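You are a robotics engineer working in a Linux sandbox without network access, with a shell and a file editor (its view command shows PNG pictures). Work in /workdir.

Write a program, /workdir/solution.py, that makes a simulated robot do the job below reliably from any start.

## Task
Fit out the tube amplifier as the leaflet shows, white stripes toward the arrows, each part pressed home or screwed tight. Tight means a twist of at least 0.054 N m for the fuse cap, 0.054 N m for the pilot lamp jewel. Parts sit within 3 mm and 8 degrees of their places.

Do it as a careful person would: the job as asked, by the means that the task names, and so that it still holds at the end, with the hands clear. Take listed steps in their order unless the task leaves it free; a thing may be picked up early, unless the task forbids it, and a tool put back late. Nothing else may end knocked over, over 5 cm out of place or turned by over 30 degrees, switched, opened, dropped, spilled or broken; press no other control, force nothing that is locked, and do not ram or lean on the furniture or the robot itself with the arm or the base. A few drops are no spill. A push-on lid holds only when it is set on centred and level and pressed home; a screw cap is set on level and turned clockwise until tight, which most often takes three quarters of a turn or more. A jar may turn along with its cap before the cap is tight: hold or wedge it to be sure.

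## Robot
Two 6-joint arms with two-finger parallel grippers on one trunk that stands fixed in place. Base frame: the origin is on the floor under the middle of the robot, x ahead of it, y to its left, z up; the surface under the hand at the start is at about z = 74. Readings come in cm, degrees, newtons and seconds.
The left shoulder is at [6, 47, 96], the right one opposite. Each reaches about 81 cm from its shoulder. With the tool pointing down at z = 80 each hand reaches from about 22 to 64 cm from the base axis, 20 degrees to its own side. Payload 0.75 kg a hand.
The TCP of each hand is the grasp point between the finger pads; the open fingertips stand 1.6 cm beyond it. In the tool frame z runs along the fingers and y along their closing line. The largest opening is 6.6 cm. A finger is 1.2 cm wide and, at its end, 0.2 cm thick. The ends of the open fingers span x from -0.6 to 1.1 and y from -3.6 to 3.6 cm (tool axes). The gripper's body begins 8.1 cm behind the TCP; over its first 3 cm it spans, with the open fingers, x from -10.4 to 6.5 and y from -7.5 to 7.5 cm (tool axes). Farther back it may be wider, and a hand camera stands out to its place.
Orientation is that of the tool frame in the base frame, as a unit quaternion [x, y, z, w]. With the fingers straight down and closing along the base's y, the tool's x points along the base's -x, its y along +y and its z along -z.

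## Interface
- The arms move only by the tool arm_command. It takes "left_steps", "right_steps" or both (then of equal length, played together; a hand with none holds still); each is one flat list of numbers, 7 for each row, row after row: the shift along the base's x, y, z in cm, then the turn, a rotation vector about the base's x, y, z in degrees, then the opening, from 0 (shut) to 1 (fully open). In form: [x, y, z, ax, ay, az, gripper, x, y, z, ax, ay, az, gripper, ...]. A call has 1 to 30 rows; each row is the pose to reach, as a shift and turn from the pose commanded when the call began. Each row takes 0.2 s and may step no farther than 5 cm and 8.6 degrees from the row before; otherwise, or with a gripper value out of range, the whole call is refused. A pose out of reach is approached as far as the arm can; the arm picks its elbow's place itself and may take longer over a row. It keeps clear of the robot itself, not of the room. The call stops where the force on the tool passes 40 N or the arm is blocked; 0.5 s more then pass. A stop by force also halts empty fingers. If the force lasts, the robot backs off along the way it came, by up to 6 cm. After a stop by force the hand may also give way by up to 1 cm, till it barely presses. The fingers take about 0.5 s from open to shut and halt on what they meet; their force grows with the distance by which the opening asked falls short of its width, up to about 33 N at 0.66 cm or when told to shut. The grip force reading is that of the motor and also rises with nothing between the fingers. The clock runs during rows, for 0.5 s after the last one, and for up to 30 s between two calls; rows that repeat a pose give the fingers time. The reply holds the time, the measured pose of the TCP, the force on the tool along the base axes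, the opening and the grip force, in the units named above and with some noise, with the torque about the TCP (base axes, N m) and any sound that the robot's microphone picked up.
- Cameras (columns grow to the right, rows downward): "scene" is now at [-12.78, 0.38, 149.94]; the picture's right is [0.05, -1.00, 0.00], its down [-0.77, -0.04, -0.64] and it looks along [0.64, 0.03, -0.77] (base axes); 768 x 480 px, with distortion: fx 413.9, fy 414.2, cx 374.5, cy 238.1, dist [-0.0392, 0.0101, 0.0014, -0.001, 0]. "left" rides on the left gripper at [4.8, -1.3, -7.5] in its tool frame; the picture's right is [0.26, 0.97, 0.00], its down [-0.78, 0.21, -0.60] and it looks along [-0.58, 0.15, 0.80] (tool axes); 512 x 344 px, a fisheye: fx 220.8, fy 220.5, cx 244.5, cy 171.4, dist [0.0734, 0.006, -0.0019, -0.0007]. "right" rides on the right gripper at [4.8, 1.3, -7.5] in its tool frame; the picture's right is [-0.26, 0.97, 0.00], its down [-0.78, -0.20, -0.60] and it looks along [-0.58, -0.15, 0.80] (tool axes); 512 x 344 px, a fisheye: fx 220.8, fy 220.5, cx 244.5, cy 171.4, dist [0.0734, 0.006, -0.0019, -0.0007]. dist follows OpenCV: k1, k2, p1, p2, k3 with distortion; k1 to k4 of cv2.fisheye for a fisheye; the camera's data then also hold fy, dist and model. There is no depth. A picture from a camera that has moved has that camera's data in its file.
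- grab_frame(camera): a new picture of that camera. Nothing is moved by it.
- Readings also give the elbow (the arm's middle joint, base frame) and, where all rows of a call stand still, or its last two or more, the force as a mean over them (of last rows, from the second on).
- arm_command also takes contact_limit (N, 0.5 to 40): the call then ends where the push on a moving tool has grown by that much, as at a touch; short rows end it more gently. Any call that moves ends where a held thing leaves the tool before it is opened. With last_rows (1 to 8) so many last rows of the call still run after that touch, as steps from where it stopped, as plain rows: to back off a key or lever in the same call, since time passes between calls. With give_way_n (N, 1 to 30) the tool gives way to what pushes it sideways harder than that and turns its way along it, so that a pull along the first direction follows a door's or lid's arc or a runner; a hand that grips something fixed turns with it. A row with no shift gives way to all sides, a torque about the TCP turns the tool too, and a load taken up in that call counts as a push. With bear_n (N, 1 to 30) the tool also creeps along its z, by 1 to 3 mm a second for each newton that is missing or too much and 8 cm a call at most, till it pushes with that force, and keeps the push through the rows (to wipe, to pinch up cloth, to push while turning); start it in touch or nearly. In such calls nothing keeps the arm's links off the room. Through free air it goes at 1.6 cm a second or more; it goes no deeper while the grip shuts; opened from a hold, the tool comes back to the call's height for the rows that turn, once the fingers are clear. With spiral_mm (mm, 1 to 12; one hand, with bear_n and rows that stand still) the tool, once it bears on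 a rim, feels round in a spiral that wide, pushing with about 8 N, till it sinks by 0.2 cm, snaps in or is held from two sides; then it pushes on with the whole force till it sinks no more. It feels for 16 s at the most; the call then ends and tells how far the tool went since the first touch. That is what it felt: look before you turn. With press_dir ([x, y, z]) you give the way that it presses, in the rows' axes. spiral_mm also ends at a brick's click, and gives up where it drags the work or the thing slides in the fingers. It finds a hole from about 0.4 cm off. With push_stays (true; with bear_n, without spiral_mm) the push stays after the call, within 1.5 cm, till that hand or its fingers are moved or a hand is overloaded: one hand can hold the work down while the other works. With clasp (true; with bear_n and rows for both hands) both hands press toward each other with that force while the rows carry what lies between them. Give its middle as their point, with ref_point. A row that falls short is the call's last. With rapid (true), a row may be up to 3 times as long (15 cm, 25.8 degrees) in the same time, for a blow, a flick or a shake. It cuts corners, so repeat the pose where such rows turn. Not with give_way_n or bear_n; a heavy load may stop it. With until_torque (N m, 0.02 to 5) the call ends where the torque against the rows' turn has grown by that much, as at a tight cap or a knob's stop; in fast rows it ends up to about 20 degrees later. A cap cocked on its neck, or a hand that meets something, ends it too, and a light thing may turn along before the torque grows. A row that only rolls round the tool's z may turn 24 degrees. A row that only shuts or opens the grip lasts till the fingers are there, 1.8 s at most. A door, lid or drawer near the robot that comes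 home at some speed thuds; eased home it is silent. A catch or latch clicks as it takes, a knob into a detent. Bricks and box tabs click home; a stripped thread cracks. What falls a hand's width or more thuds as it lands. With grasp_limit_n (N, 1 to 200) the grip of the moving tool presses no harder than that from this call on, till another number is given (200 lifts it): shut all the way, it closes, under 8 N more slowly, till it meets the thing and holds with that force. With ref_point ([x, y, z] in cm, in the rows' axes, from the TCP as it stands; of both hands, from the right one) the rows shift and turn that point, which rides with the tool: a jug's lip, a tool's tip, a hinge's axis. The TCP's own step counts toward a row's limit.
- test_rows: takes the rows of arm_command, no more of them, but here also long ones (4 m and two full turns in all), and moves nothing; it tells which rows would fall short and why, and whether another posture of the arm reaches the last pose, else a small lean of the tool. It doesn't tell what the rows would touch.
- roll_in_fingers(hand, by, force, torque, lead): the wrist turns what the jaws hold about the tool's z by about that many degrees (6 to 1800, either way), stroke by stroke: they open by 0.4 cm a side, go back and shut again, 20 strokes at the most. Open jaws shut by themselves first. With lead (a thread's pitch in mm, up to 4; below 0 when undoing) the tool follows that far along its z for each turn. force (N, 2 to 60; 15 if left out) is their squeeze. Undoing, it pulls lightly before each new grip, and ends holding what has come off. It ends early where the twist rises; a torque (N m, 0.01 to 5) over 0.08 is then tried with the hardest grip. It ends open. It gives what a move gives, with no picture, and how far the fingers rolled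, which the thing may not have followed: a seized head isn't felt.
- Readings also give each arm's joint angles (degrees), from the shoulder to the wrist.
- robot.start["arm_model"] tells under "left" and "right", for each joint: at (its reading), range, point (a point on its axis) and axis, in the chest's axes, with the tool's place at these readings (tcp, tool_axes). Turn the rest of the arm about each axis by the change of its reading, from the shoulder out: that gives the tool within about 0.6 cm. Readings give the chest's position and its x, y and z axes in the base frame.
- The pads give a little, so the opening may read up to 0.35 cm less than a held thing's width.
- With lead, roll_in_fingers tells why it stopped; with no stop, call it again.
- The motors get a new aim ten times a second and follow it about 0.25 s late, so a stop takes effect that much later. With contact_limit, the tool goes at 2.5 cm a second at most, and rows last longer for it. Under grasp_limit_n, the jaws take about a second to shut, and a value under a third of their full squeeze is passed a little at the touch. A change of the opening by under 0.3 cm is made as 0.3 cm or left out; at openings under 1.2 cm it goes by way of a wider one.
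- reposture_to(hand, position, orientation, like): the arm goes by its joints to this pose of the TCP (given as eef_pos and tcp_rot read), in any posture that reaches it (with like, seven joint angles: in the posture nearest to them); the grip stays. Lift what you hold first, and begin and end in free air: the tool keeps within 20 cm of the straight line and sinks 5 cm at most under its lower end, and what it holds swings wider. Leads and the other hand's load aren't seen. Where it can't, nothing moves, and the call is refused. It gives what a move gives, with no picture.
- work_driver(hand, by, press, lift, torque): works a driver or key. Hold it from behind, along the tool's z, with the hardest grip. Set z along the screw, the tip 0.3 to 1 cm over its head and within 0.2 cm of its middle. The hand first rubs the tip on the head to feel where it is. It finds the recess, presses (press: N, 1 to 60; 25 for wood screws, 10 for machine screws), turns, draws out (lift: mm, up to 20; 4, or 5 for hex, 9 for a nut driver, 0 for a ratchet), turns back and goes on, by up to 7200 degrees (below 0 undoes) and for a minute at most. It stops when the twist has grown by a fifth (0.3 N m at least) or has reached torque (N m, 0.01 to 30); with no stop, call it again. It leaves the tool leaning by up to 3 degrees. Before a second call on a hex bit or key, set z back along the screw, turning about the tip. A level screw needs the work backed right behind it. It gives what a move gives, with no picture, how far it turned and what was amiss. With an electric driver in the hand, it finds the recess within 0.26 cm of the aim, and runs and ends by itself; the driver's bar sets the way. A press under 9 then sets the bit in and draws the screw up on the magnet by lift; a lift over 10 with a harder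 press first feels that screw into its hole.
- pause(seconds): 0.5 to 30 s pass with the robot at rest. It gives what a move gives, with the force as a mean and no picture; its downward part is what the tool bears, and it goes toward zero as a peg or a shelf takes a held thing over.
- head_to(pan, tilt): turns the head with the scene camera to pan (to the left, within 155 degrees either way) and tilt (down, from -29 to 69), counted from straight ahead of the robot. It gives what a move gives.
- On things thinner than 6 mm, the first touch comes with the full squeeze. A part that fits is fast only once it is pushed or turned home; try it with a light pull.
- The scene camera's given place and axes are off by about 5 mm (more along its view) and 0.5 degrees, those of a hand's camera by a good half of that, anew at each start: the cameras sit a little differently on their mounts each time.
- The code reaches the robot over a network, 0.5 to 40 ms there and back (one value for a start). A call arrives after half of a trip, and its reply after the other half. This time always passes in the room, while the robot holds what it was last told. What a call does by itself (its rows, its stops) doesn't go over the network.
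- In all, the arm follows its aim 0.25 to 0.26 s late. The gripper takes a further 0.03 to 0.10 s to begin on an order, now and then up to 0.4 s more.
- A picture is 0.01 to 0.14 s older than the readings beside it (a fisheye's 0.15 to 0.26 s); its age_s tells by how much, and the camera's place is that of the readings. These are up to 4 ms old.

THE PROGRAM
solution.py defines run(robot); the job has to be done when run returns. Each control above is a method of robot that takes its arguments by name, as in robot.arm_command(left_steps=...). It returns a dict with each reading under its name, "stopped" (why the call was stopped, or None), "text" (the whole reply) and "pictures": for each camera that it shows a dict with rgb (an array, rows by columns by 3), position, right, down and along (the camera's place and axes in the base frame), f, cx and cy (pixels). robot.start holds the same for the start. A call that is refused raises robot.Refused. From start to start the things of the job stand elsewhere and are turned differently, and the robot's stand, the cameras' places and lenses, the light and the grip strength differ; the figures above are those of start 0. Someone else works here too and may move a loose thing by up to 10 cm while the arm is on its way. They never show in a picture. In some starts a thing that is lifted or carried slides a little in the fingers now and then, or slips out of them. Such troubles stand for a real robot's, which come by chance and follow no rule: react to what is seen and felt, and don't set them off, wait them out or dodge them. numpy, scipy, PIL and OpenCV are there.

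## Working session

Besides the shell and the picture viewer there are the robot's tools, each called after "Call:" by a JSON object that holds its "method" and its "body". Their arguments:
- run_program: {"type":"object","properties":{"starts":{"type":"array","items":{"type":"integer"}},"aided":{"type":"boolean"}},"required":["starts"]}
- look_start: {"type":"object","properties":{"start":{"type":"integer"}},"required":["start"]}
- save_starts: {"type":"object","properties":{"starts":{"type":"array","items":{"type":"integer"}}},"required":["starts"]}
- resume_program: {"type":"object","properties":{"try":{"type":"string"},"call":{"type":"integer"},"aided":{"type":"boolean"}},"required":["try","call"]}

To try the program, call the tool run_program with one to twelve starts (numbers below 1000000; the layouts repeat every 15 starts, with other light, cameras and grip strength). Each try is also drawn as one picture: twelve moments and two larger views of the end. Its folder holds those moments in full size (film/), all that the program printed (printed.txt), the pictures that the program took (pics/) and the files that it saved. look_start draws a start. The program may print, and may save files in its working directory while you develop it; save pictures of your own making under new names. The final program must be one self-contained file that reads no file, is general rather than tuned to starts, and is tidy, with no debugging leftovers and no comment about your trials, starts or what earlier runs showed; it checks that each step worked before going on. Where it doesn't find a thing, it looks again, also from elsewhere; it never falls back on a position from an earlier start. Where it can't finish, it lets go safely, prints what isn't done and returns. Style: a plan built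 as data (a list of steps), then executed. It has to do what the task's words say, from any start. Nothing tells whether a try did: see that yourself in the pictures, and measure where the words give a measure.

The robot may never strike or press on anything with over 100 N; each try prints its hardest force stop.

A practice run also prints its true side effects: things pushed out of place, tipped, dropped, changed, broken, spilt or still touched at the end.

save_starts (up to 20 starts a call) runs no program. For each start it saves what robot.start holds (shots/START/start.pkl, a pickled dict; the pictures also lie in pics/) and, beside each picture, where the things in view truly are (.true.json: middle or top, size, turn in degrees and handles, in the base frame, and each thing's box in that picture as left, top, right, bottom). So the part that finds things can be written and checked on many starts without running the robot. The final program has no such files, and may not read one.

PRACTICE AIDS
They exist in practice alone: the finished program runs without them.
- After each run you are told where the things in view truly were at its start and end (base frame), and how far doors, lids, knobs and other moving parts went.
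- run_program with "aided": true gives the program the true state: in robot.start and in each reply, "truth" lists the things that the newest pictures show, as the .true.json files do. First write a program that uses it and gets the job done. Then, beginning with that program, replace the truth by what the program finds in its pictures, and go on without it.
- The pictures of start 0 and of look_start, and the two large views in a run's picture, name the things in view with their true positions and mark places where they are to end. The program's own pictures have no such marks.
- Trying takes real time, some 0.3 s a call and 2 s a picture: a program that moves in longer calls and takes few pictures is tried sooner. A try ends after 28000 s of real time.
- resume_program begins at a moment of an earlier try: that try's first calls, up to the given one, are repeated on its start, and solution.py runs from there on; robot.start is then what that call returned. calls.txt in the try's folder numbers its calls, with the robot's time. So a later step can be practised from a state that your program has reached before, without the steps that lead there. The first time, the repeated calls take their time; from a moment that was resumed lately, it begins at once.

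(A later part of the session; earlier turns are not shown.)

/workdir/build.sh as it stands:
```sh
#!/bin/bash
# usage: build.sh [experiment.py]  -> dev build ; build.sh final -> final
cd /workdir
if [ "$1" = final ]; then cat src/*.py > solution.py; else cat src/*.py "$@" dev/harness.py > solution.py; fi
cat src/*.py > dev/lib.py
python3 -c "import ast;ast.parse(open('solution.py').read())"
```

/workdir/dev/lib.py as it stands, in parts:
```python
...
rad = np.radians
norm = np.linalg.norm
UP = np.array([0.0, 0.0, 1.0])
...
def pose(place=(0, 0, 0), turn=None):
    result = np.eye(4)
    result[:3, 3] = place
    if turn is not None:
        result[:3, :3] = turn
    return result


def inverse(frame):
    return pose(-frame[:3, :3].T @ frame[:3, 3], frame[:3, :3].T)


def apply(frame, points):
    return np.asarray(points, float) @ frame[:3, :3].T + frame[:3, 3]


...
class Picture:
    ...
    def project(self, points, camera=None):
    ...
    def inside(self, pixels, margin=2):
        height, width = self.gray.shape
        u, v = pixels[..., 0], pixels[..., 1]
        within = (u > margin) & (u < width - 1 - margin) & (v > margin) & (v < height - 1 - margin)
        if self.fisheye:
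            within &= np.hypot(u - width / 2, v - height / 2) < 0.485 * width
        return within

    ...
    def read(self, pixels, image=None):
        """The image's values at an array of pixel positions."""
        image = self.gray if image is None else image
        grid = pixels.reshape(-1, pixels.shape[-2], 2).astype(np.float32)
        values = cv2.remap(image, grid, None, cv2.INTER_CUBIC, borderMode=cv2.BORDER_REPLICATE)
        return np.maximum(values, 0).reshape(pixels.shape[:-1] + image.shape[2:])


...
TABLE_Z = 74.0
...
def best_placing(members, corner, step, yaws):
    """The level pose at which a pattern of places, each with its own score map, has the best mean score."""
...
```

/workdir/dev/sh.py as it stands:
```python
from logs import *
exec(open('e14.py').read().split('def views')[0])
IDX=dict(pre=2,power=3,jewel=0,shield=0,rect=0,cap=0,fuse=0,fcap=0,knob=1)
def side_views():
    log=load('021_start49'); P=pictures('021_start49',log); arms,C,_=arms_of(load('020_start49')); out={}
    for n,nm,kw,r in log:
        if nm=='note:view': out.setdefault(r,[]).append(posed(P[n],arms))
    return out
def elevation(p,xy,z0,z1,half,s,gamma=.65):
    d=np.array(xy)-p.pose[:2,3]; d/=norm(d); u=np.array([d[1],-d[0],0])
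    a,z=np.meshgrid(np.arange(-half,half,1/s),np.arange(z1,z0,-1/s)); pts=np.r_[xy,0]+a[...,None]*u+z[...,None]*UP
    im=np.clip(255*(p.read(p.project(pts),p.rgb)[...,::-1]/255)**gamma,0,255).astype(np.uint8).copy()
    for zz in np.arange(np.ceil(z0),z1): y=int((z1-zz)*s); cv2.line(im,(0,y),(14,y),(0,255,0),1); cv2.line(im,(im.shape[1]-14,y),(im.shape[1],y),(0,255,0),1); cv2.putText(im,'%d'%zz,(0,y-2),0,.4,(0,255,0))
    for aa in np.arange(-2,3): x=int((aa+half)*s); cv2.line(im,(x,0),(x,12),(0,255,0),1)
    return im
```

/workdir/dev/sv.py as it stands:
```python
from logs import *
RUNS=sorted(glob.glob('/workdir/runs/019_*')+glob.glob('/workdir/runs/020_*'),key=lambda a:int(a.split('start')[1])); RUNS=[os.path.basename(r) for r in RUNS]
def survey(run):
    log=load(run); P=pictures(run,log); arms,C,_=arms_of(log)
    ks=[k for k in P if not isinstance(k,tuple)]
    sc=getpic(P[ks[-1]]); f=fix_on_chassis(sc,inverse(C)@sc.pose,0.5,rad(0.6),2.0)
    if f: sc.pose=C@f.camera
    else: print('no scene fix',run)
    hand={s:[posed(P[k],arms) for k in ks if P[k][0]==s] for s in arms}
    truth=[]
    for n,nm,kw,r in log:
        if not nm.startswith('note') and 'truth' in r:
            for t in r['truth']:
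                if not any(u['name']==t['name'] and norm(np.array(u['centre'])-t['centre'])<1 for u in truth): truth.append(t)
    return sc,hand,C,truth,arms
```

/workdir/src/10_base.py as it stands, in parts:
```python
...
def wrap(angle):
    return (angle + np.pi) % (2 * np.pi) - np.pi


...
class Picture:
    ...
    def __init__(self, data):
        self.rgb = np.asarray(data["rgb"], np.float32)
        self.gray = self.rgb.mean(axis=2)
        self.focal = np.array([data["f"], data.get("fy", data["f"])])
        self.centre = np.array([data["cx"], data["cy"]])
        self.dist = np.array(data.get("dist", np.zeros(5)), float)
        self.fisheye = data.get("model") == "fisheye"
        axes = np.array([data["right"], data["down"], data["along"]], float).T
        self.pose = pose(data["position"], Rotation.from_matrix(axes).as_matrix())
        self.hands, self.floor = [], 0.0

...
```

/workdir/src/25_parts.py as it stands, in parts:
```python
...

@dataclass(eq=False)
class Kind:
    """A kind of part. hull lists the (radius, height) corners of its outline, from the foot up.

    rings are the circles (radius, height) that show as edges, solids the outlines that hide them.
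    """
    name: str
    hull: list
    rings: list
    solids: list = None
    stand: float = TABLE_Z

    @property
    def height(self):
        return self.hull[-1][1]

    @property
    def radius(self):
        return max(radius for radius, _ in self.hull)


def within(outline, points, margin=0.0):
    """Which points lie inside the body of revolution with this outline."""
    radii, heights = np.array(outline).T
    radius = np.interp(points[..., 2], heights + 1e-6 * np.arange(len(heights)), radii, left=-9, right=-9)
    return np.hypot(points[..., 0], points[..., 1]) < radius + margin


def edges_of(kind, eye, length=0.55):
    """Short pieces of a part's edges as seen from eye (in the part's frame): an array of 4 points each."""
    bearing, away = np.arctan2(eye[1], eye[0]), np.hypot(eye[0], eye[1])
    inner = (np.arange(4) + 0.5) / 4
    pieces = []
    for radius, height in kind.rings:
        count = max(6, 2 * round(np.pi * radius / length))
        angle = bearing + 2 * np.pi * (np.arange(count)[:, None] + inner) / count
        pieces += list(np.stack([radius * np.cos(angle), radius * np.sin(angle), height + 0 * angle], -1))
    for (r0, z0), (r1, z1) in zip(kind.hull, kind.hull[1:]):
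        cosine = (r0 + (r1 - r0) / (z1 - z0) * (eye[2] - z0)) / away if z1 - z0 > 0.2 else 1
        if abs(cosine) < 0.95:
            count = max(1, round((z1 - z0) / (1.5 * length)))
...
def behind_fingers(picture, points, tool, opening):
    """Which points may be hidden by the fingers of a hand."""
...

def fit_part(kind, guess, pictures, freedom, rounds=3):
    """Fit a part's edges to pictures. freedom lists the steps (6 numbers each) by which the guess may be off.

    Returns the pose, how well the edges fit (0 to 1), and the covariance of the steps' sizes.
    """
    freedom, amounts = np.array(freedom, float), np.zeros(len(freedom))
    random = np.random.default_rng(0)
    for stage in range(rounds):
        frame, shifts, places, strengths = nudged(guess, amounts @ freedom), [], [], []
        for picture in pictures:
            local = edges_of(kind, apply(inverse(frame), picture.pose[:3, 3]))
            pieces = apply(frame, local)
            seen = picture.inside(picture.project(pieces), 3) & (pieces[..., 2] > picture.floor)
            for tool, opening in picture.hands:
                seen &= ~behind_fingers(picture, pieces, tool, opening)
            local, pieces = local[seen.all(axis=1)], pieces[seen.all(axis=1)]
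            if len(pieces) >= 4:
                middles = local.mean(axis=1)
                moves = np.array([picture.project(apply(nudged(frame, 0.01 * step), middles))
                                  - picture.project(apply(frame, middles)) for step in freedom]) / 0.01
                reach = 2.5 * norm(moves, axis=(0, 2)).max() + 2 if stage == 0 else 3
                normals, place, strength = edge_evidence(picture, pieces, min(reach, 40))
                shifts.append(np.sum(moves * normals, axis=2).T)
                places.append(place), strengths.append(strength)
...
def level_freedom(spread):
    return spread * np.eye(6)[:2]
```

View /workdir/v/a.png

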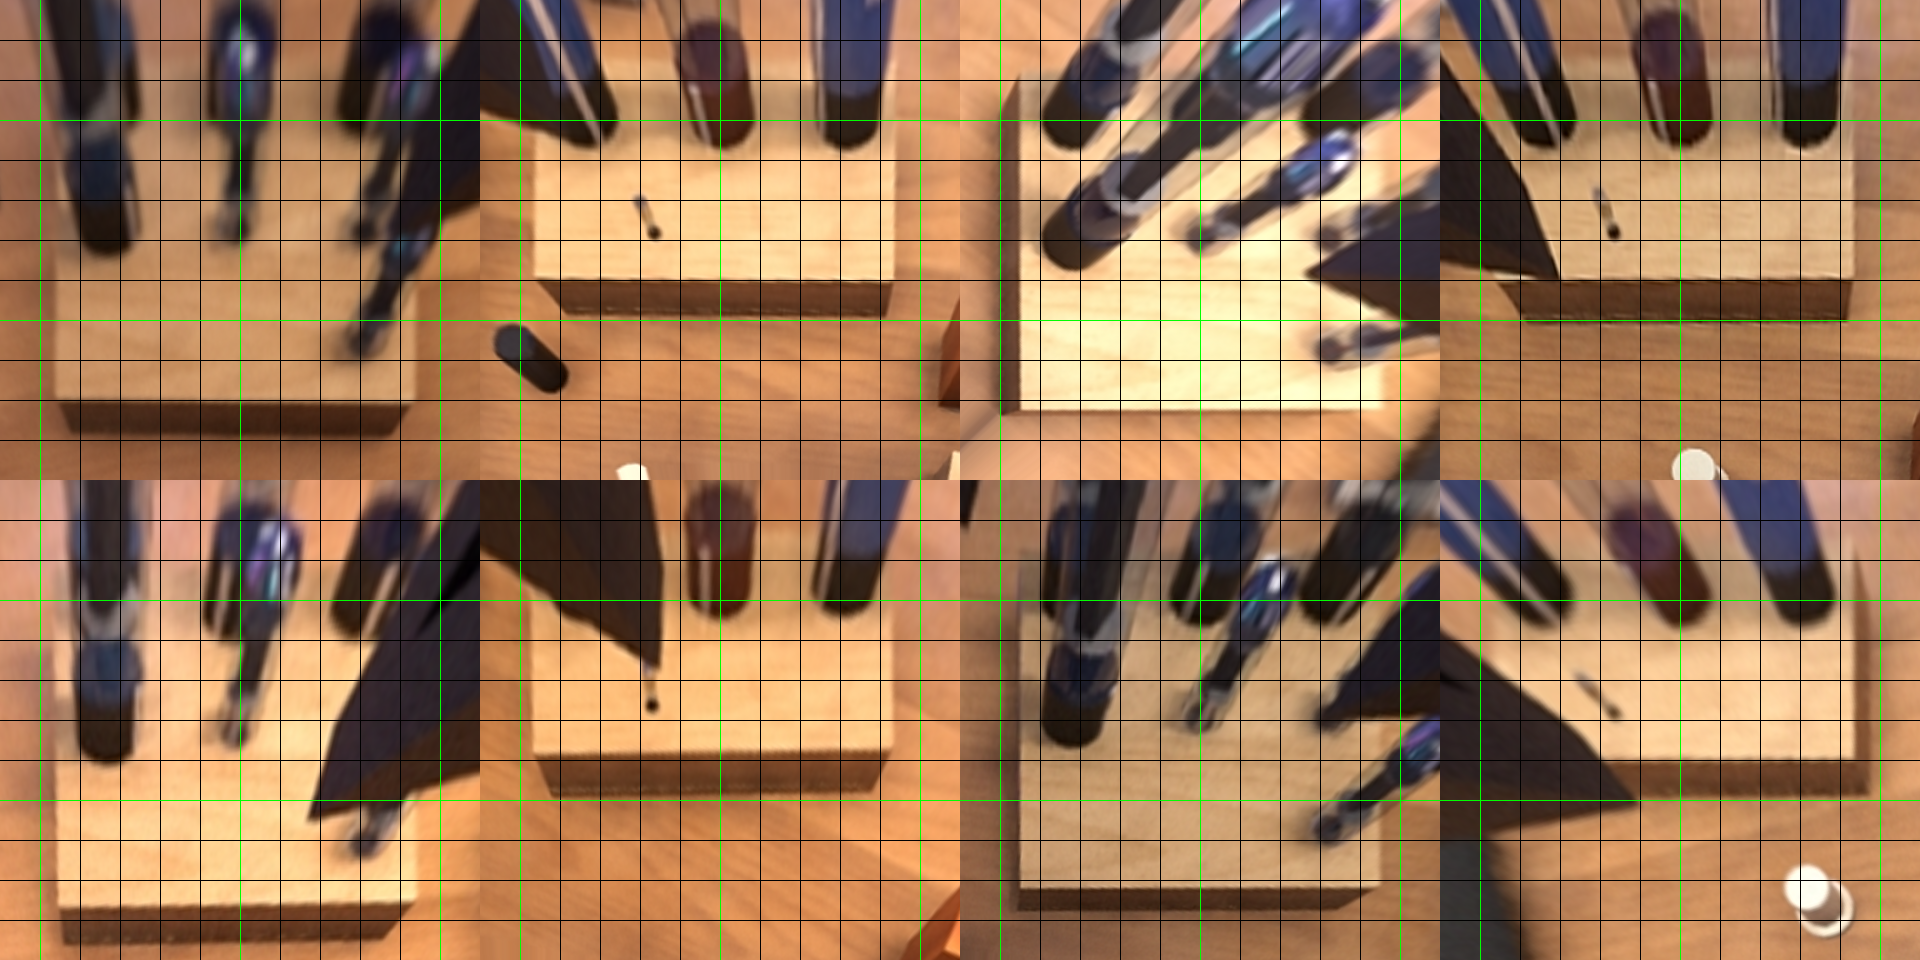

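```bash
cd /workdir && python3 - <<'E'
s=open('src/25_parts.py').read()
a=s.index('@dataclass(eq=False)\nclass Kind'); b=s.index('def within')
head=s[:a]; rest=s[b:]
kinds='''@dataclass(eq=False)
class Kind:
    """A kind of part. Outlines and rings are lists of (radius, height over the foot)."""
    name: str
    hull: list  # its outline
    rings: list  # the circles that show as edges
    solids: list  # the outlines of what is opaque; None if all of it is
    probe: tuple  # log-colour weights, and points on and beside it: (across, away, up) as a camera sees it
    stand: float  # the height of its foot before it is fitted
    grips: tuple  # the heights at which it may be gripped
    rim: float  # the height of its foot over the top plate where it first meets its seat,
    home: float  # and where it is home
    stripe: tuple = None  # radius, lower and upper end
    fastening: str = "snap"

    @property
    def height(self):
        return self.hull[-1][1]

    @property
    def radius(self):
        return max(radius for radius, _ in self.hull)

    def radius_at(self, height):
        radii, heights = np.array(self.hull).T
        return np.interp(height, heights + 1e-6 * np.arange(len(heights)), radii)


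def circle(radius, height, count=8):
    angles = 2 * np.pi * np.arange(count) / count
    return [(radius * np.cos(angle), radius * np.sin(angle), height) for angle in angles]


def blob(weights, radius, clear, height):
    return weights, circle(radius, height, 4) + [(0, 0, height)], circle(clear, height)


def column(weights, radius, clear, heights):
    on = [(x, 0, z) for x in (-radius, radius) for z in heights]
    return weights, on, [(x, 0, heights[0]) for x in (-clear, clear)] + [(x, -clear, heights[0] - 1) for x in (-1, 1)]


def disc(radius, height):
    return [(radius, height - 0.03), (radius, height)]


DARK, BLUE, PALE, RED = (-1, 0, 0), (-1, 0, 0.6), (0, 0, 1), (1, -1, 0)
POWER = Kind(
    "power tube", [(1.62, 1.4), (1.62, 3.32), (1.55, 3.32), (1.55, 9.7), (0.94, 10.52), (0, 10.9)],
    [(1.62, 1.4), (1.62, 3.32), (1.26, 4.82), (1.26, 8.94), (1.55, 9.7), (0.94, 10.52)],
    [[(1.62, 1.4), (1.62, 3.32)], [(0.65, 4.82), (0.65, 8.94)], disc(1.26, 4.82), disc(1.26, 8.94),
     [(1.55, 9.7), (0.94, 10.52), (0, 10.9)]],
    column(DARK, 0.8, 2.5, (2, 3, 9.5)), stand=74.8, grips=(6.5, 8.3), rim=1.57, home=0.2, stripe=(1.62, 1.4, 3.3))
RECTIFIER = Kind(
    "rectifier", [(1.62, 1.4), (1.62, 3.35), (1.42, 3.35), (2.22, 7.85), (2.1, 8.5), (1.45, 10.2), (1.45, 11.55),
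                  (1.05, 12.2), (0, 12.4)],
    [(1.62, 1.4), (1.62, 3.35), (1.2, 5.78), (1.2, 9.8), (1.45, 11.55), (1.05, 12.2)],
    [[(1.62, 1.4), (1.62, 3.35)], [(1.05, 5.78), (1.05, 9.8)], disc(1.2, 9.8), [(1.45, 11.55), (1.05, 12.2), (0, 12.4)]],
    column((0, -1, 0), 0.8, 2.6, (2, 3, 8)), stand=74.8, grips=(10.7,), rim=1.57, home=0.2, stripe=(1.62, 1.4, 3.3))
CAPACITOR = Kind(
    "capacitor", [(1.62, 1.4), (1.62, 3.3), (1.72, 3.3), (1.72, 8.85), (0, 8.9)],
    [(1.62, 1.4), (1.72, 3.3), (1.72, 8.85)], None,
    column(BLUE, 0.9, 2.6, (2, 5, 8.5)), stand=74.8, grips=(5.8, 7.4), rim=1.57, home=0.2, stripe=(1.72, 3.4, 8.6))
PREAMP = Kind(
    "preamp tube", [(1.03, 0.7), (1.03, 4.91), (0.8, 5.45), (0, 5.6)],
    [(1.03, 0.7), (0.84, 2.12), (0.84, 4.09), (1.03, 4.91), (0.8, 5.45)],
    [[(0.45, 2.12), (0.45, 4.09)], disc(0.84, 2.12), disc(0.84, 4.09), [(1.03, 4.91), (0.8, 5.45), (0, 5.6)]],
    column(DARK, 0.3, 1.8, (2, 3, 4)), stand=75.5, grips=(3.6,), rim=1.0, home=0.3, stripe=(1.03, 0.8, 2.0))
FUSE = Kind(
    "fuse", [(0.29, 0), (0.29, 3.25)], [(0.29, 0), (0.29, 0.72), (0.29, 2.5), (0.29, 3.25)], None,
    blob(DARK, 0.1, 1.3, 2.0), stand=74.4, grips=(2.85,), rim=2.1, home=0.0, fastening="loose")
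FUSE_CAP = Kind(
    "fuse cap", [(1.0, 0), (1.0, 2.3), (0.87, 2.52)], [(1.0, 0), (0.87, 2.52)], None,
    blob(DARK, 0.5, 2.3, 1.4), stand=TABLE_Z, grips=(1.4,), rim=2.1, home=1.0, fastening="screw")
SHIELD = Kind(
    "shield", [(1.36, 0), (1.36, 6.0), (1.21, 6.4)], [(1.36, 0), (1.21, 6.4), (0.6, 6.4)], None,
    (PALE, circle(0.9, 6.35), [(0, 0, 6.35)] * 2 + circle(2.1, 6.35)),
    stand=TABLE_Z, grips=(4.6,), rim=5.9, home=0.0)
JEWEL = Kind(
    "jewel", [(1.1, 0), (1.1, 0.9), (0.83, 1.15), (0.65, 1.5), (0.35, 1.8), (0, 1.92)],
    [(1.1, 0), (1.1, 0.9), (0.83, 1.15), (0.65, 1.5)], None,
    blob(RED, 0.35, 1.8, 1.45), stand=TABLE_Z, grips=(0.85,), rim=0.8, home=0.15, fastening="screw")
KNOB = Kind(
    "knob", [(1.56, 0), (1.56, 0.27), (1.18, 0.48), (1.1, 2.04)], [(1.56, 0), (1.56, 0.27), (1.18, 0.48), (1.1, 2.04)],
    None, blob(PALE, 0.65, 2.7, 2.0), stand=TABLE_Z, grips=(1.45,), rim=1.4, home=0.2)
LOOSE_PARTS = {SHIELD: 3, KNOB: 3, FUSE_CAP: 1, JEWEL: 1}
RACK_Z = TABLE_Z + 2.2
RACKS = [((9.0, 8.5), [(POWER, (-6.4, 5.8)), (POWER, (0, 5.8)), (POWER, (6.4, 5.8)), (POWER, (-6.4, -0.2)),
                       (PREAMP, (0, -0.2)), (PREAMP, (6.4, -0.2)), (PREAMP, (6.4, -5.8))]),
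         ((9.0, 5.4), [(CAPACITOR, (-6.5, 2.6)), (RECTIFIER, (0.3, 2.6)), (CAPACITOR, (6.5, 2.6)),
                       (FUSE, (-3.1, -3.1))])]


def probe_map(picture, probe, stand, corner, size, step):
    """How well a probe stands out at each place of a level grid; rows run along x, columns along y."""
    weights, on, beside = probe
    shade = cv2.GaussianBlur(np.log(picture.rgb + 12) @ np.array(weights, np.float32), (0, 0), 0.6)
    x, y = np.meshgrid(*[corner[i] + step * np.arange(round(size[i] / step)) for i in (0, 1)], indexing="ij")
    places = np.stack([x, y, stand + 0 * x], -1)
    away = (places - picture.pose[:3, 3]) * [1, 1, 0]
    away /= norm(away, axis=-1, keepdims=True) + 1e-9
    across = np.cross(away, UP)
    pixels = [picture.project(places + a * across + b * away + c * UP) for a, b, c in on + beside]
    values = np.array([picture.read(where, shade + 20) for where in pixels])
    scores = values[:len(on)].mean(axis=0) - np.sort(values[len(on):], axis=0)[-2]
    return np.where(picture.inside(pixels[0], 4), scores, -1).astype(np.float32)


def peaks(scores, corner, step, least, apart=2.2):
    """The places where a score map peaks over least, best first."""
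    scores, found = scores.copy(), []
    while scores.max() > least and len(found) < 30:
        row, col = np.unravel_index(np.argmax(scores), scores.shape)
        found.append((corner + step * np.array([row, col]), scores[row, col]))
        cv2.circle(scores, (int(col), int(row)), round(apart / step), -9, -1)
    return found


'''
open('src/25_parts.py','w').write(head+kinds+rest)
E
./build.sh dev/aid.py dev/e13.py; cd dev; python3 - <<'E'
from sv import *
import time
corner=np.array([18.,-60]); size=(62,120); step=.3
N={POWER:'power',RECTIFIER:'rectif',CAPACITOR:'capac',PREAMP:'preamp',FUSE:'glass',SHIELD:'shield',KNOB:'knob'}
for r in RUNS:
    sc,hand,C,truth,arms=survey(r); t0=time.time()
    def err(k,xy):
        return min(norm(np.array(t['centre'][:2])-xy) for t in truth if N[k] in t['name']) if k in N else 0
    out=r[-2:]
    for k in LOOSE_PARTS:
        m=probe_map(sc,k.probe,k.stand,corner,size,step); pk=peaks(m,corner,step,.15)
        pk=[(xy,s) for xy,s in pk if np.any(abs(apply(inverse(C),[*xy,0])[:2])>(18.5,12))][:LOOSE_PARTS[k]+2]
        out+=' | '+k.name[:4]+' '+' '.join('%.2f%s'%(s,'' if err(k,xy)<1.5 and i<LOOSE_PARTS[k] else '(%d,%d)'%tuple(xy)) for i,(xy,s) in enumerate(pk))
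    for half,mem in RACKS:
        ms={k:np.clip(probe_map(sc,k.probe,k.stand,corner,size,step),-.3,1.2) for k in dict(mem)}
        F,s=best_placing([(ms[k],p) for k,p in mem],corner,step,rad(np.arange(0,360,3)))
        out+=' | rack %.2f e%.1f'%(s,max(err(k,apply(F,[*p,0])[:2]) for k,p in mem))
    print(out,'%.0fs'%(time.time()-t0))
E
```

```text
45 | shie 0.78 0.75 0.59 0.41(30,-12) 0.34(44,-30) | knob 0.83(49,-33) 0.75 0.69 0.68(42,-41) 0.60(78,-19) | fuse 1.37 1.02(66,41) 0.95(70,-16) | jewe 0.87 | rack 1.02 e0.3 | rack 0.63 e0.2 1s
46 | shie 0.89 0.85 0.83 0.42(40,-32) 0.39(47,-29) | knob 0.82 0.79(45,-35) 0.76 0.72(71,9) 0.71(43,-60) | fuse 1.40 1.09(53,24) 1.04(68,-28) | jewe 1.11 0.18(75,9) 0.16(77,21) | rack 1.03 e0.6 | rack 0.70 e94.8 1s
47 | shie 0.85 0.79 0.71 0.38(30,-18) 0.34(25,-8) | knob 0.74(71,19) 0.74(42,-41) 0.73 0.73(34,-20) 0.71(28,-15) | fuse 1.34 1.12(35,47) 1.00(41,35) | jewe 0.84 0.22(78,26) 0.21(66,-26) | rack 1.03 e0.5 | rack 0.66 e0.5 1s
48 | shie 0.96 0.81 0.77 0.41(36,-35) 0.37(33,-25) | knob 0.87 0.82(41,-38) 0.77(42,-59) 0.75(28,-12) 0.71(42,-51) | fuse 1.41 1.22(33,36) 1.07(65,-27) | jewe 1.10 0.18(79,15) 0.17(59,-33) | rack 1.15 e0.6 | rack 0.74 e0.5 1s
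49 | shie 0.90 0.85 0.74 0.47(34,-23) 0.44(36,-30) | knob 0.84 0.84(41,-33) 0.75 0.69(43,-51) 0.67(43,-59) | fuse 1.27 1.07(59,-29) 0.99(66,33) | jewe 0.95 0.20(77,0) 0.18(77,5) | rack 1.01 e0.9 | rack 0.73 e0.1 1s
50 | shie 0.84 0.79 0.76 0.38(42,-33) 0.38(35,-28) | knob 0.81(47,-37) 0.78 0.71 0.64(43,-51) 0.59(42,-58) | fuse 1.29 0.99(52,40) 0.94(64,-27) | jewe 0.96 0.17(65,-41) 0.16(52,40) | rack 0.94 e0.4 | rack 0.67 e0.2 1s
51 | shie 0.95 0.88 0.85 0.41(38,-22) 0.37(30,-22) | knob 0.85 0.85 0.84(44,-59) 0.80(44,-51) 0.79(34,-24) | fuse 1.42 1.38(39,23) 1.36(43,30) | jewe 1.04 0.31(78,-38) 0.23(48,-27) | rack 1.07 e0.9 | rack 0.75 e0.9 1s
52 | shie 0.83 0.79 0.38(35,-23) 0.35(28,-18) 0.34(45,34) | knob 0.81(39,-25) 0.78 0.75 0.67(42,-59) 0.65(41,-51) | fuse 1.34 0.98(61,-28) 0.88(59,39) | jewe 0.91 | rack 0.92 e0.6 | rack 0.70 e1.0 1s
53 | shie 0.77 0.74 0.71 0.44(33,-21) 0.34(33,-32) | knob 0.84(38,-35) 0.81 0.81 0.76(43,-58) 0.60(43,-51) | fuse 1.49 1.40(38,-29) 1.17(46,24) | jewe 1.09 0.26(65,-36) 0.23(67,33) | rack 1.15 e1.4 | rack 0.77 e0.5 1s
54 | shie 0.94 0.89 0.87 0.47(33,-21) 0.45(33,-14) | knob 0.84 0.79 0.76(74,4) 0.72(43,-59) 0.71(33,-30) | fuse 1.39 0.98(53,23) 0.94(59,-30) | jewe 0.99 0.15(79,17) | rack 1.00 e0.7 | rack 0.76 e0.6 1s
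55 | shie 0.86 0.83 0.78 0.41(32,-27) 0.37(41,-32) | knob 0.84(42,-58) 0.80(73,6) 0.80 0.80(46,-35) 0.79(42,-51) | fuse 1.40 1.21(46,21) 1.11(40,25) | jewe 0.93 0.17(48,-26) 0.17(58,39) | rack 1.05 e0.3 | rack 0.75 e0.6 1s
56 | shie 0.90 0.86 0.83 0.40(30,-22) 0.38(35,-26) | knob 0.88(43,-59) 0.86(39,-28) 0.79(72,5) 0.77(34,-24) 0.73(78,-16) | fuse 1.35 1.26(37,17) 1.18(38,31) | jewe 1.06 0.25(79,3) 0.22(58,-30) | rack 1.13 e0.8 | rack 0.77 e0.4 1s
57 | shie 0.87 0.82 0.47 0.42(34,-21) 0.37(46,-23) | knob 0.77 0.74 0.74(43,-59) 0.74(32,-34) 0.73(43,-51) | fuse 1.32 1.00(67,-26) 0.96(54,28) | jewe 1.09 0.17(73,23) 0.15(66,-34) | rack 1.04 e1.0 | rack 0.63 e0.6 1s
58 | shie 0.86 0.85 0.76 0.40(38,-31) 0.39(30,-12) | knob 0.84(43,-34) 0.77 0.77 0.74(43,-59) 0.63(43,-51) | fuse 1.23 1.09(54,29) 0.90(68,-26) | jewe 1.07 0.15(79,27) | rack 1.03 e0.3 | rack 0.63 e0.3 1s
59 | shie 0.83 0.81 0.75 0.46(30,-12) 0.38(28,-24) | knob 0.81 0.76 0.68(30,-37) 0.68(71,5) 0.66(42,-59) | fuse 1.36 0.99(64,-30) 0.95(67,31) | jewe 1.03 0.22(72,8) 0.18(73,-3) | rack 0.98 e0.7 | rack 0.69 e0.7 1s
```

```bash
cd /workdir && python3 - <<'E'
s=open('src/25_parts.py').read()
s=s.replace("""    None, blob(PALE, 0.65, 2.7, 2.0), stand""","""    None, (PALE, circle(0.6, 2.0), circle(1.8, 2.0)[:5] + circle(3.0, 2.0)[5:]),
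    stand""")
s=s.replace("""    blob(DARK, 0.5, 2.3, 1.4), stand""","""    (DARK, circle(0.6, 0.7, 4) + circle(0.6, 2.2, 4), circle(2.3, 1.3)), stand""")
open('src/25_parts.py','w').write(s)
E
./build.sh dev/aid.py dev/e13.py; cd dev; python3 - <<'E'
from sv import *
import time
corner=np.array([18.,-60]); size=(62,120); step=.3
N={POWER:'power',RECTIFIER:'rectif',CAPACITOR:'capac',PREAMP:'preamp',FUSE:'glass',SHIELD:'shield',KNOB:'knob'}
for r in RUNS:
    sc,hand,C,truth,arms=survey(r); t0=time.time(); out=r[-2:]
    for k in (SHIELD,KNOB,FUSE_CAP):
        m=probe_map(sc,k.probe,k.stand,corner,size,step); pk=peaks(m,corner,step,.25)
        pk=[(xy,s) for xy,s in pk if np.any(abs(apply(inverse(C),[*xy,0])[:2])>(18.5,12))][:LOOSE_PARTS[k]+5]
        pk=[(xy,s,fit_part(k,pose([*xy,74]),[sc],level_freedom(.25))[1]) for xy,s in pk]; pk.sort(key=lambda e:-e[1]*e[2])
        out+=' | '+k.name[:4]+' '+' '.join('%.2f*%.2f%s'%(s,f,'' if i<LOOSE_PARTS[k] else '(%d,%d)'%tuple(xy)) for i,(xy,s,f) in enumerate(pk[:LOOSE_PARTS[k]+1]))
    print(out,'%.0fs'%(time.time()-t0))
E
```

```text
45 | shie 0.78*0.91 0.75*0.91 0.59*0.84 0.41*0.37(30,-12) | knob 0.82*0.87 0.77*0.89 0.68*0.88 0.86*0.42(62,-5) | fuse 1.14*0.88 0.81*0.56(66,35) 1s
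46 | shie 0.89*0.90 0.85*0.91 0.83*0.88 0.42*0.39(40,-32) | knob 0.80*0.91 0.80*0.90 0.76*0.89 0.77*0.50(71,9) | fuse 1.21*0.85 0.78*0.61(57,37) 1s
47 | shie 0.85*0.92 0.79*0.92 0.71*0.88 0.38*0.43(30,-18) | knob 0.77*0.91 0.74*0.91 0.73*0.91 0.81*0.45(71,19) | fuse 1.15*0.88 0.80*0.58(57,39) 1s
48 | shie 0.96*0.92 0.81*0.84 0.77*0.88 0.41*0.37(36,-35) | knob 0.89*0.91 0.87*0.91 0.73*0.90 0.67*0.44(61,16) | fuse 1.27*0.89 0.81*0.53(60,35) 1s
49 | shie 0.90*0.85 0.85*0.87 0.74*0.90 0.47*0.39(34,-23) | knob 0.88*0.90 0.84*0.90 0.75*0.88 0.80*0.44(65,-18) | fuse 1.12*0.84 0.83*0.54(64,27) 1s
50 | shie 0.84*0.89 0.79*0.88 0.76*0.88 0.38*0.50(42,-33) | knob 0.80*0.88 0.78*0.89 0.72*0.88 0.52*0.46(67,14) | fuse 1.08*0.84 0.84*0.45(53,40) 1s
51 | shie 0.95*0.94 0.88*0.92 0.85*0.91 0.41*0.42(38,-22) | knob 0.88*0.91 0.85*0.93 0.81*0.92 0.71*0.58(66,-15) | fuse 1.25*0.88 0.82*0.74(66,30) 1s
52 | shie 0.83*0.86 0.79*0.83 0.34*0.79 0.34*0.45(42,-20) | knob 0.83*0.92 0.77*0.90 0.74*0.90 0.53*0.47(64,15) | fuse 1.11*0.80 0.78*0.53(59,39) 1s
53 | shie 0.77*0.89 0.71*0.93 0.74*0.89 0.44*0.44(33,-21) | knob 0.88*0.91 0.86*0.92 0.82*0.92 0.72*0.44(63,-8) | fuse 1.23*0.91 0.81*0.76(60,30) 1s
54 | shie 0.94*0.90 0.89*0.90 0.87*0.82 0.47*0.39(33,-21) | knob 0.83*0.92 0.84*0.90 0.79*0.92 0.82*0.43(74,4) | fuse 1.18*0.83 0.87*0.52(53,23) 1s
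55 | shie 0.86*0.92 0.83*0.90 0.78*0.93 0.41*0.43(32,-27) | knob 0.83*0.93 0.82*0.92 0.79*0.94 0.85*0.47(73,6) | fuse 1.27*0.88 0.83*0.63(56,25) 1s
56 | shie 0.90*0.94 0.86*0.93 0.83*0.90 0.38*0.42(35,-26) | knob 0.85*0.92 0.82*0.93 0.72*0.91 0.86*0.48(72,5) | fuse 1.18*0.89 0.93*0.53(52,26) 1s
57 | shie 0.87*0.91 0.82*0.88 0.47*0.86 0.42*0.40(34,-21) | knob 0.81*0.90 0.76*0.93 0.76*0.89 0.65*0.50(59,-17) | fuse 1.11*0.87 0.80*0.65(48,28) 1s
58 | shie 0.86*0.89 0.85*0.90 0.76*0.88 0.40*0.45(38,-31) | knob 0.84*0.92 0.79*0.90 0.79*0.90 0.87*0.39(68,-11) | fuse 1.04*0.89 0.74*0.63(56,42) 1s
59 | shie 0.83*0.88 0.81*0.87 0.75*0.78 0.46*0.39(30,-12) | knob 0.83*0.87 0.78*0.89 0.73*0.90 0.67*0.50(70,13) | fuse 1.10*0.87 0.77*0.58(54,30) 0s
```

```bash
cd /workdir
python3 - <<'E'
s=open('/workdir/src/25_parts.py').read()
s=s.replace("    stripe: tuple = None  # radius, lower and upper end","    stripe: tuple = None  # radius, lower and upper end, and the log-colour weights that bring it out")
s=s.replace("stand=74.8, grips=(6.5, 8.3), rim=1.57, home=0.2, stripe=(1.62, 1.4, 3.3))","stand=74.8, grips=(6.5, 8.3), rim=1.57, home=0.2,\n    stripe=(1.63, 1.7, 3.0, (0.3, 0.3, 0)))")
s=s.replace("stand=74.8, grips=(10.7,), rim=1.57, home=0.2, stripe=(1.62, 1.4, 3.3))","stand=74.8, grips=(10.7,), rim=1.57, home=0.2,\n    stripe=(1.63, 1.7, 3.0, (0, 0.4, 0.4)))")
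s=s.replace("stand=74.8, grips=(5.8, 7.4), rim=1.57, home=0.2, stripe=(1.72, 3.4, 8.6))","stand=74.8, grips=(5.8, 7.4), rim=1.57, home=0.2,\n    stripe=(1.72, 1.7, 7.0, (0.7, 0, 0)))")
s=s.replace("stand=75.5, grips=(3.6,), rim=1.0, home=0.3, stripe=(1.03, 0.8, 2.0))","stand=75.5, grips=(3.6,), rim=1.0, home=0.3,\n    stripe=(1.05, 0.9, 2.0, (-1.5, 0, 1.5)))")
s+='''STRIPE_WIDTH = 0.45


def find_stripe(kind, frame, picture, others=()):
    """By how much a part's frame has to turn for its stripe to face -y, how sure that is, and how distinct."""
    radius, low, high, weights = kind.stripe
    eye = apply(inverse(frame), picture.pose[:3, 3])
    aside = rad(np.arange(-84, 85))
    angles, heights = np.meshgrid(np.arctan2(eye[1], eye[0]) + aside, np.linspace(low, high, 10))
    points = apply(frame, np.stack([radius * np.cos(angles), radius * np.sin(angles), heights], -1))
    pixels = picture.project(points)
    seen = picture.inside(pixels) & ~hidden_by(picture, points, others)
    seen &= aside ** 2 < np.arccos(min(1, radius / np.hypot(eye[0], eye[1]))) ** 2
    shade = np.log(picture.read(pixels, picture.rgb) + 12) @ weights
    count = seen.sum(axis=0)
    profile = np.where(count >= 4, np.sum(shade * seen, axis=0) / np.maximum(count, 1), np.nan)
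    half = round(np.degrees(STRIPE_WIDTH / 2 / radius))
    smooth = np.pad(np.convolve(profile, np.ones(half | 1) / (half | 1), "same"), 2 * half, constant_values=np.nan)
    smooth[2 * half:2 * half + half // 2] = smooth[-2 * half - half // 2:] = np.nan

    def shifted(share):
        return smooth[round((2 + share) * half):][:len(aside)]

    rise, fall = shifted(-0.45) - shifted(-1.55), shifted(0.45) - shifted(1.55)
    scores = np.nan_to_num((rise + fall + 2 * np.minimum(rise, fall)) / 4, nan=-9)
    best = np.argmax(scores)
    near = np.arange(max(0, best - half), min(len(aside), best + half + 1))
    shares = np.clip(scores[near] - 0.6 * scores[best], 0, None)
    if scores[best] <= 0 or scores[near].min() < -8 and scores[max(0, best - 3):best + 4].min() < -8:
        return 0.0, np.inf, 0.0
    middle = np.average(aside[near], weights=shares)
    spread = norm(eye - [0, 0, low]) / picture.focal[0] * 0.4 / radius / np.cos(middle)
    return wrap(angles[0, 0] - aside[0] + middle + np.pi / 2), spread, scores[best]


def hidden_by(picture, points, others):
    """Which points may be hidden by fingers or by other parts."""
    hidden = np.zeros(points.shape[:-1], bool)
    for tool, opening in picture.hands:
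        hidden |= behind_fingers(picture, points, tool, opening)
    for other in others:
        local, eye = apply(inverse(other.frame), points), apply(inverse(other.frame), picture.pose[:3, 3])
        way = eye - local
        share = -np.sum(local[..., :2] * way[..., :2], axis=-1) / np.sum(way[..., :2] ** 2, axis=-1)
        for slack in np.array([-0.7, 0, 0.7]) * other.kind.radius / np.hypot(eye[0], eye[1]):
            hidden |= within(other.kind.hull, local + np.clip(share + slack, 0, 1)[..., None] * way, 0.1)
    return hidden


'''
s=s.replace('''            seen = picture.inside(picture.project(pieces), 3) & (pieces[..., 2] > picture.floor)
            for tool, opening in picture.hands:
                seen &= ~behind_fingers(picture, pieces, tool, opening)
''','''            seen = (picture.inside(picture.project(pieces), 3) & (pieces[..., 2] > floor)
                    & ~hidden_by(picture, pieces, others))
''').replace("def fit_part(kind, guess, pictures, freedom, rounds=3):","def fit_part(kind, guess, pictures, freedom, others=(), floor=0.0):").replace("for stage in range(rounds):","for stage in range(3):")
open('/workdir/src/25_parts.py','w').write(s)
s=open('/workdir/src/10_base.py').read()
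s=s.replace("self.hands, self.floor = [], 0.0","self.hands = []")
open('/workdir/src/10_base.py','w').write(s)
E
./build.sh dev/aid.py dev/e13.py; cd dev; cat > t2.py <<'E'
from sv import *
from sh import side_views
from types import SimpleNamespace as NS
N={POWER:'power',RECTIFIER:'rectif',CAPACITOR:'capac',PREAMP:'preamp'}
res={k:[] for k in N}; cover={k:[] for k in N}
for r in RUNS:
    sc,hand,C,truth,arms=survey(r); c=[t for t in truth if 'chassis' in t['name']][0]
    parts=[NS(kind=k,frame=pose([*(t['centre'][:2]+.7*(C[:2,3]-c['centre'][:2])),k.stand]),yaw=t['yaw']) for k in N for t in truth if N[k] in t['name']]
    for pt in parts:
        ps=hand['left' if pt.frame[1,3]>10 else 'right'][-5:]; n=0
        if r.endswith('49'): ps=ps+[p for v in side_views().values() for p in v]
        for p in ps:
            if norm(p.pose[:3,3]-pt.frame[:3,3])>32: continue
            oth=[o for o in parts if o is not pt]
            F,s,cov=fit_part(pt.kind,pt.frame,[p],level_freedom(.4),oth)
            if s<.3: continue
            a,sd,st=find_stripe(pt.kind,F,p,oth); e=np.degrees(wrap(a-rad(pt.yaw)))
            if st>0: res[pt.kind].append((e,np.degrees(sd),st,s,norm(F[:2,3]-pt.frame[:2,3])))
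            n+=st>.15 and abs(e)<10
        cover[pt.kind].append(n)
for k in N:
    a=np.array(res[k]); good=abs(a[:,0])<10
    print(k.name,len(a),'good',good.sum(),'err mean %.1f sd %.1f norm %.2f'%(a[good,0].mean(),a[good,0].std(),(a[good,0]/a[good,1]).std()),'strength good',np.percentile(a[good,2],[0,5,25,50]),'bad',np.sort(a[~good,2])[-8:],'fit',np.percentile(a[:,3],[5,50]),'uncovered',sum(np.array(cover[k])==0),'of',len(cover[k]))
E
python3 t2.py
```

```text
power tube 56 good 48 err mean 0.7 sd 1.6 norm 0.65 strength good [0.05 0.07 0.18 0.28] bad [0.   0.   0.   0.01 0.01 0.01 0.01 0.02] fit [0.49 0.65] uncovered 27 of 60
rectifier 22 good 22 err mean -0.7 sd 1.2 norm 0.72 strength good [0.06 0.28 0.5  0.59] bad [] fit [0.55 0.65] uncovered 5 of 15
capacitor 39 good 37 err mean -0.0 sd 1.4 norm 0.76 strength good [0.07 0.08 0.25 0.37] bad [0.   0.01] fit [0.61 0.72] uncovered 14 of 30
preamp tube 131 good 35 err mean -0.6 sd 3.3 norm 1.08 strength good [0.03 0.04 0.05 0.07] bad [0.16 0.16 0.17 0.18 0.19 0.21 0.21 0.33] fit [0.39 0.56] uncovered 44 of 45
```

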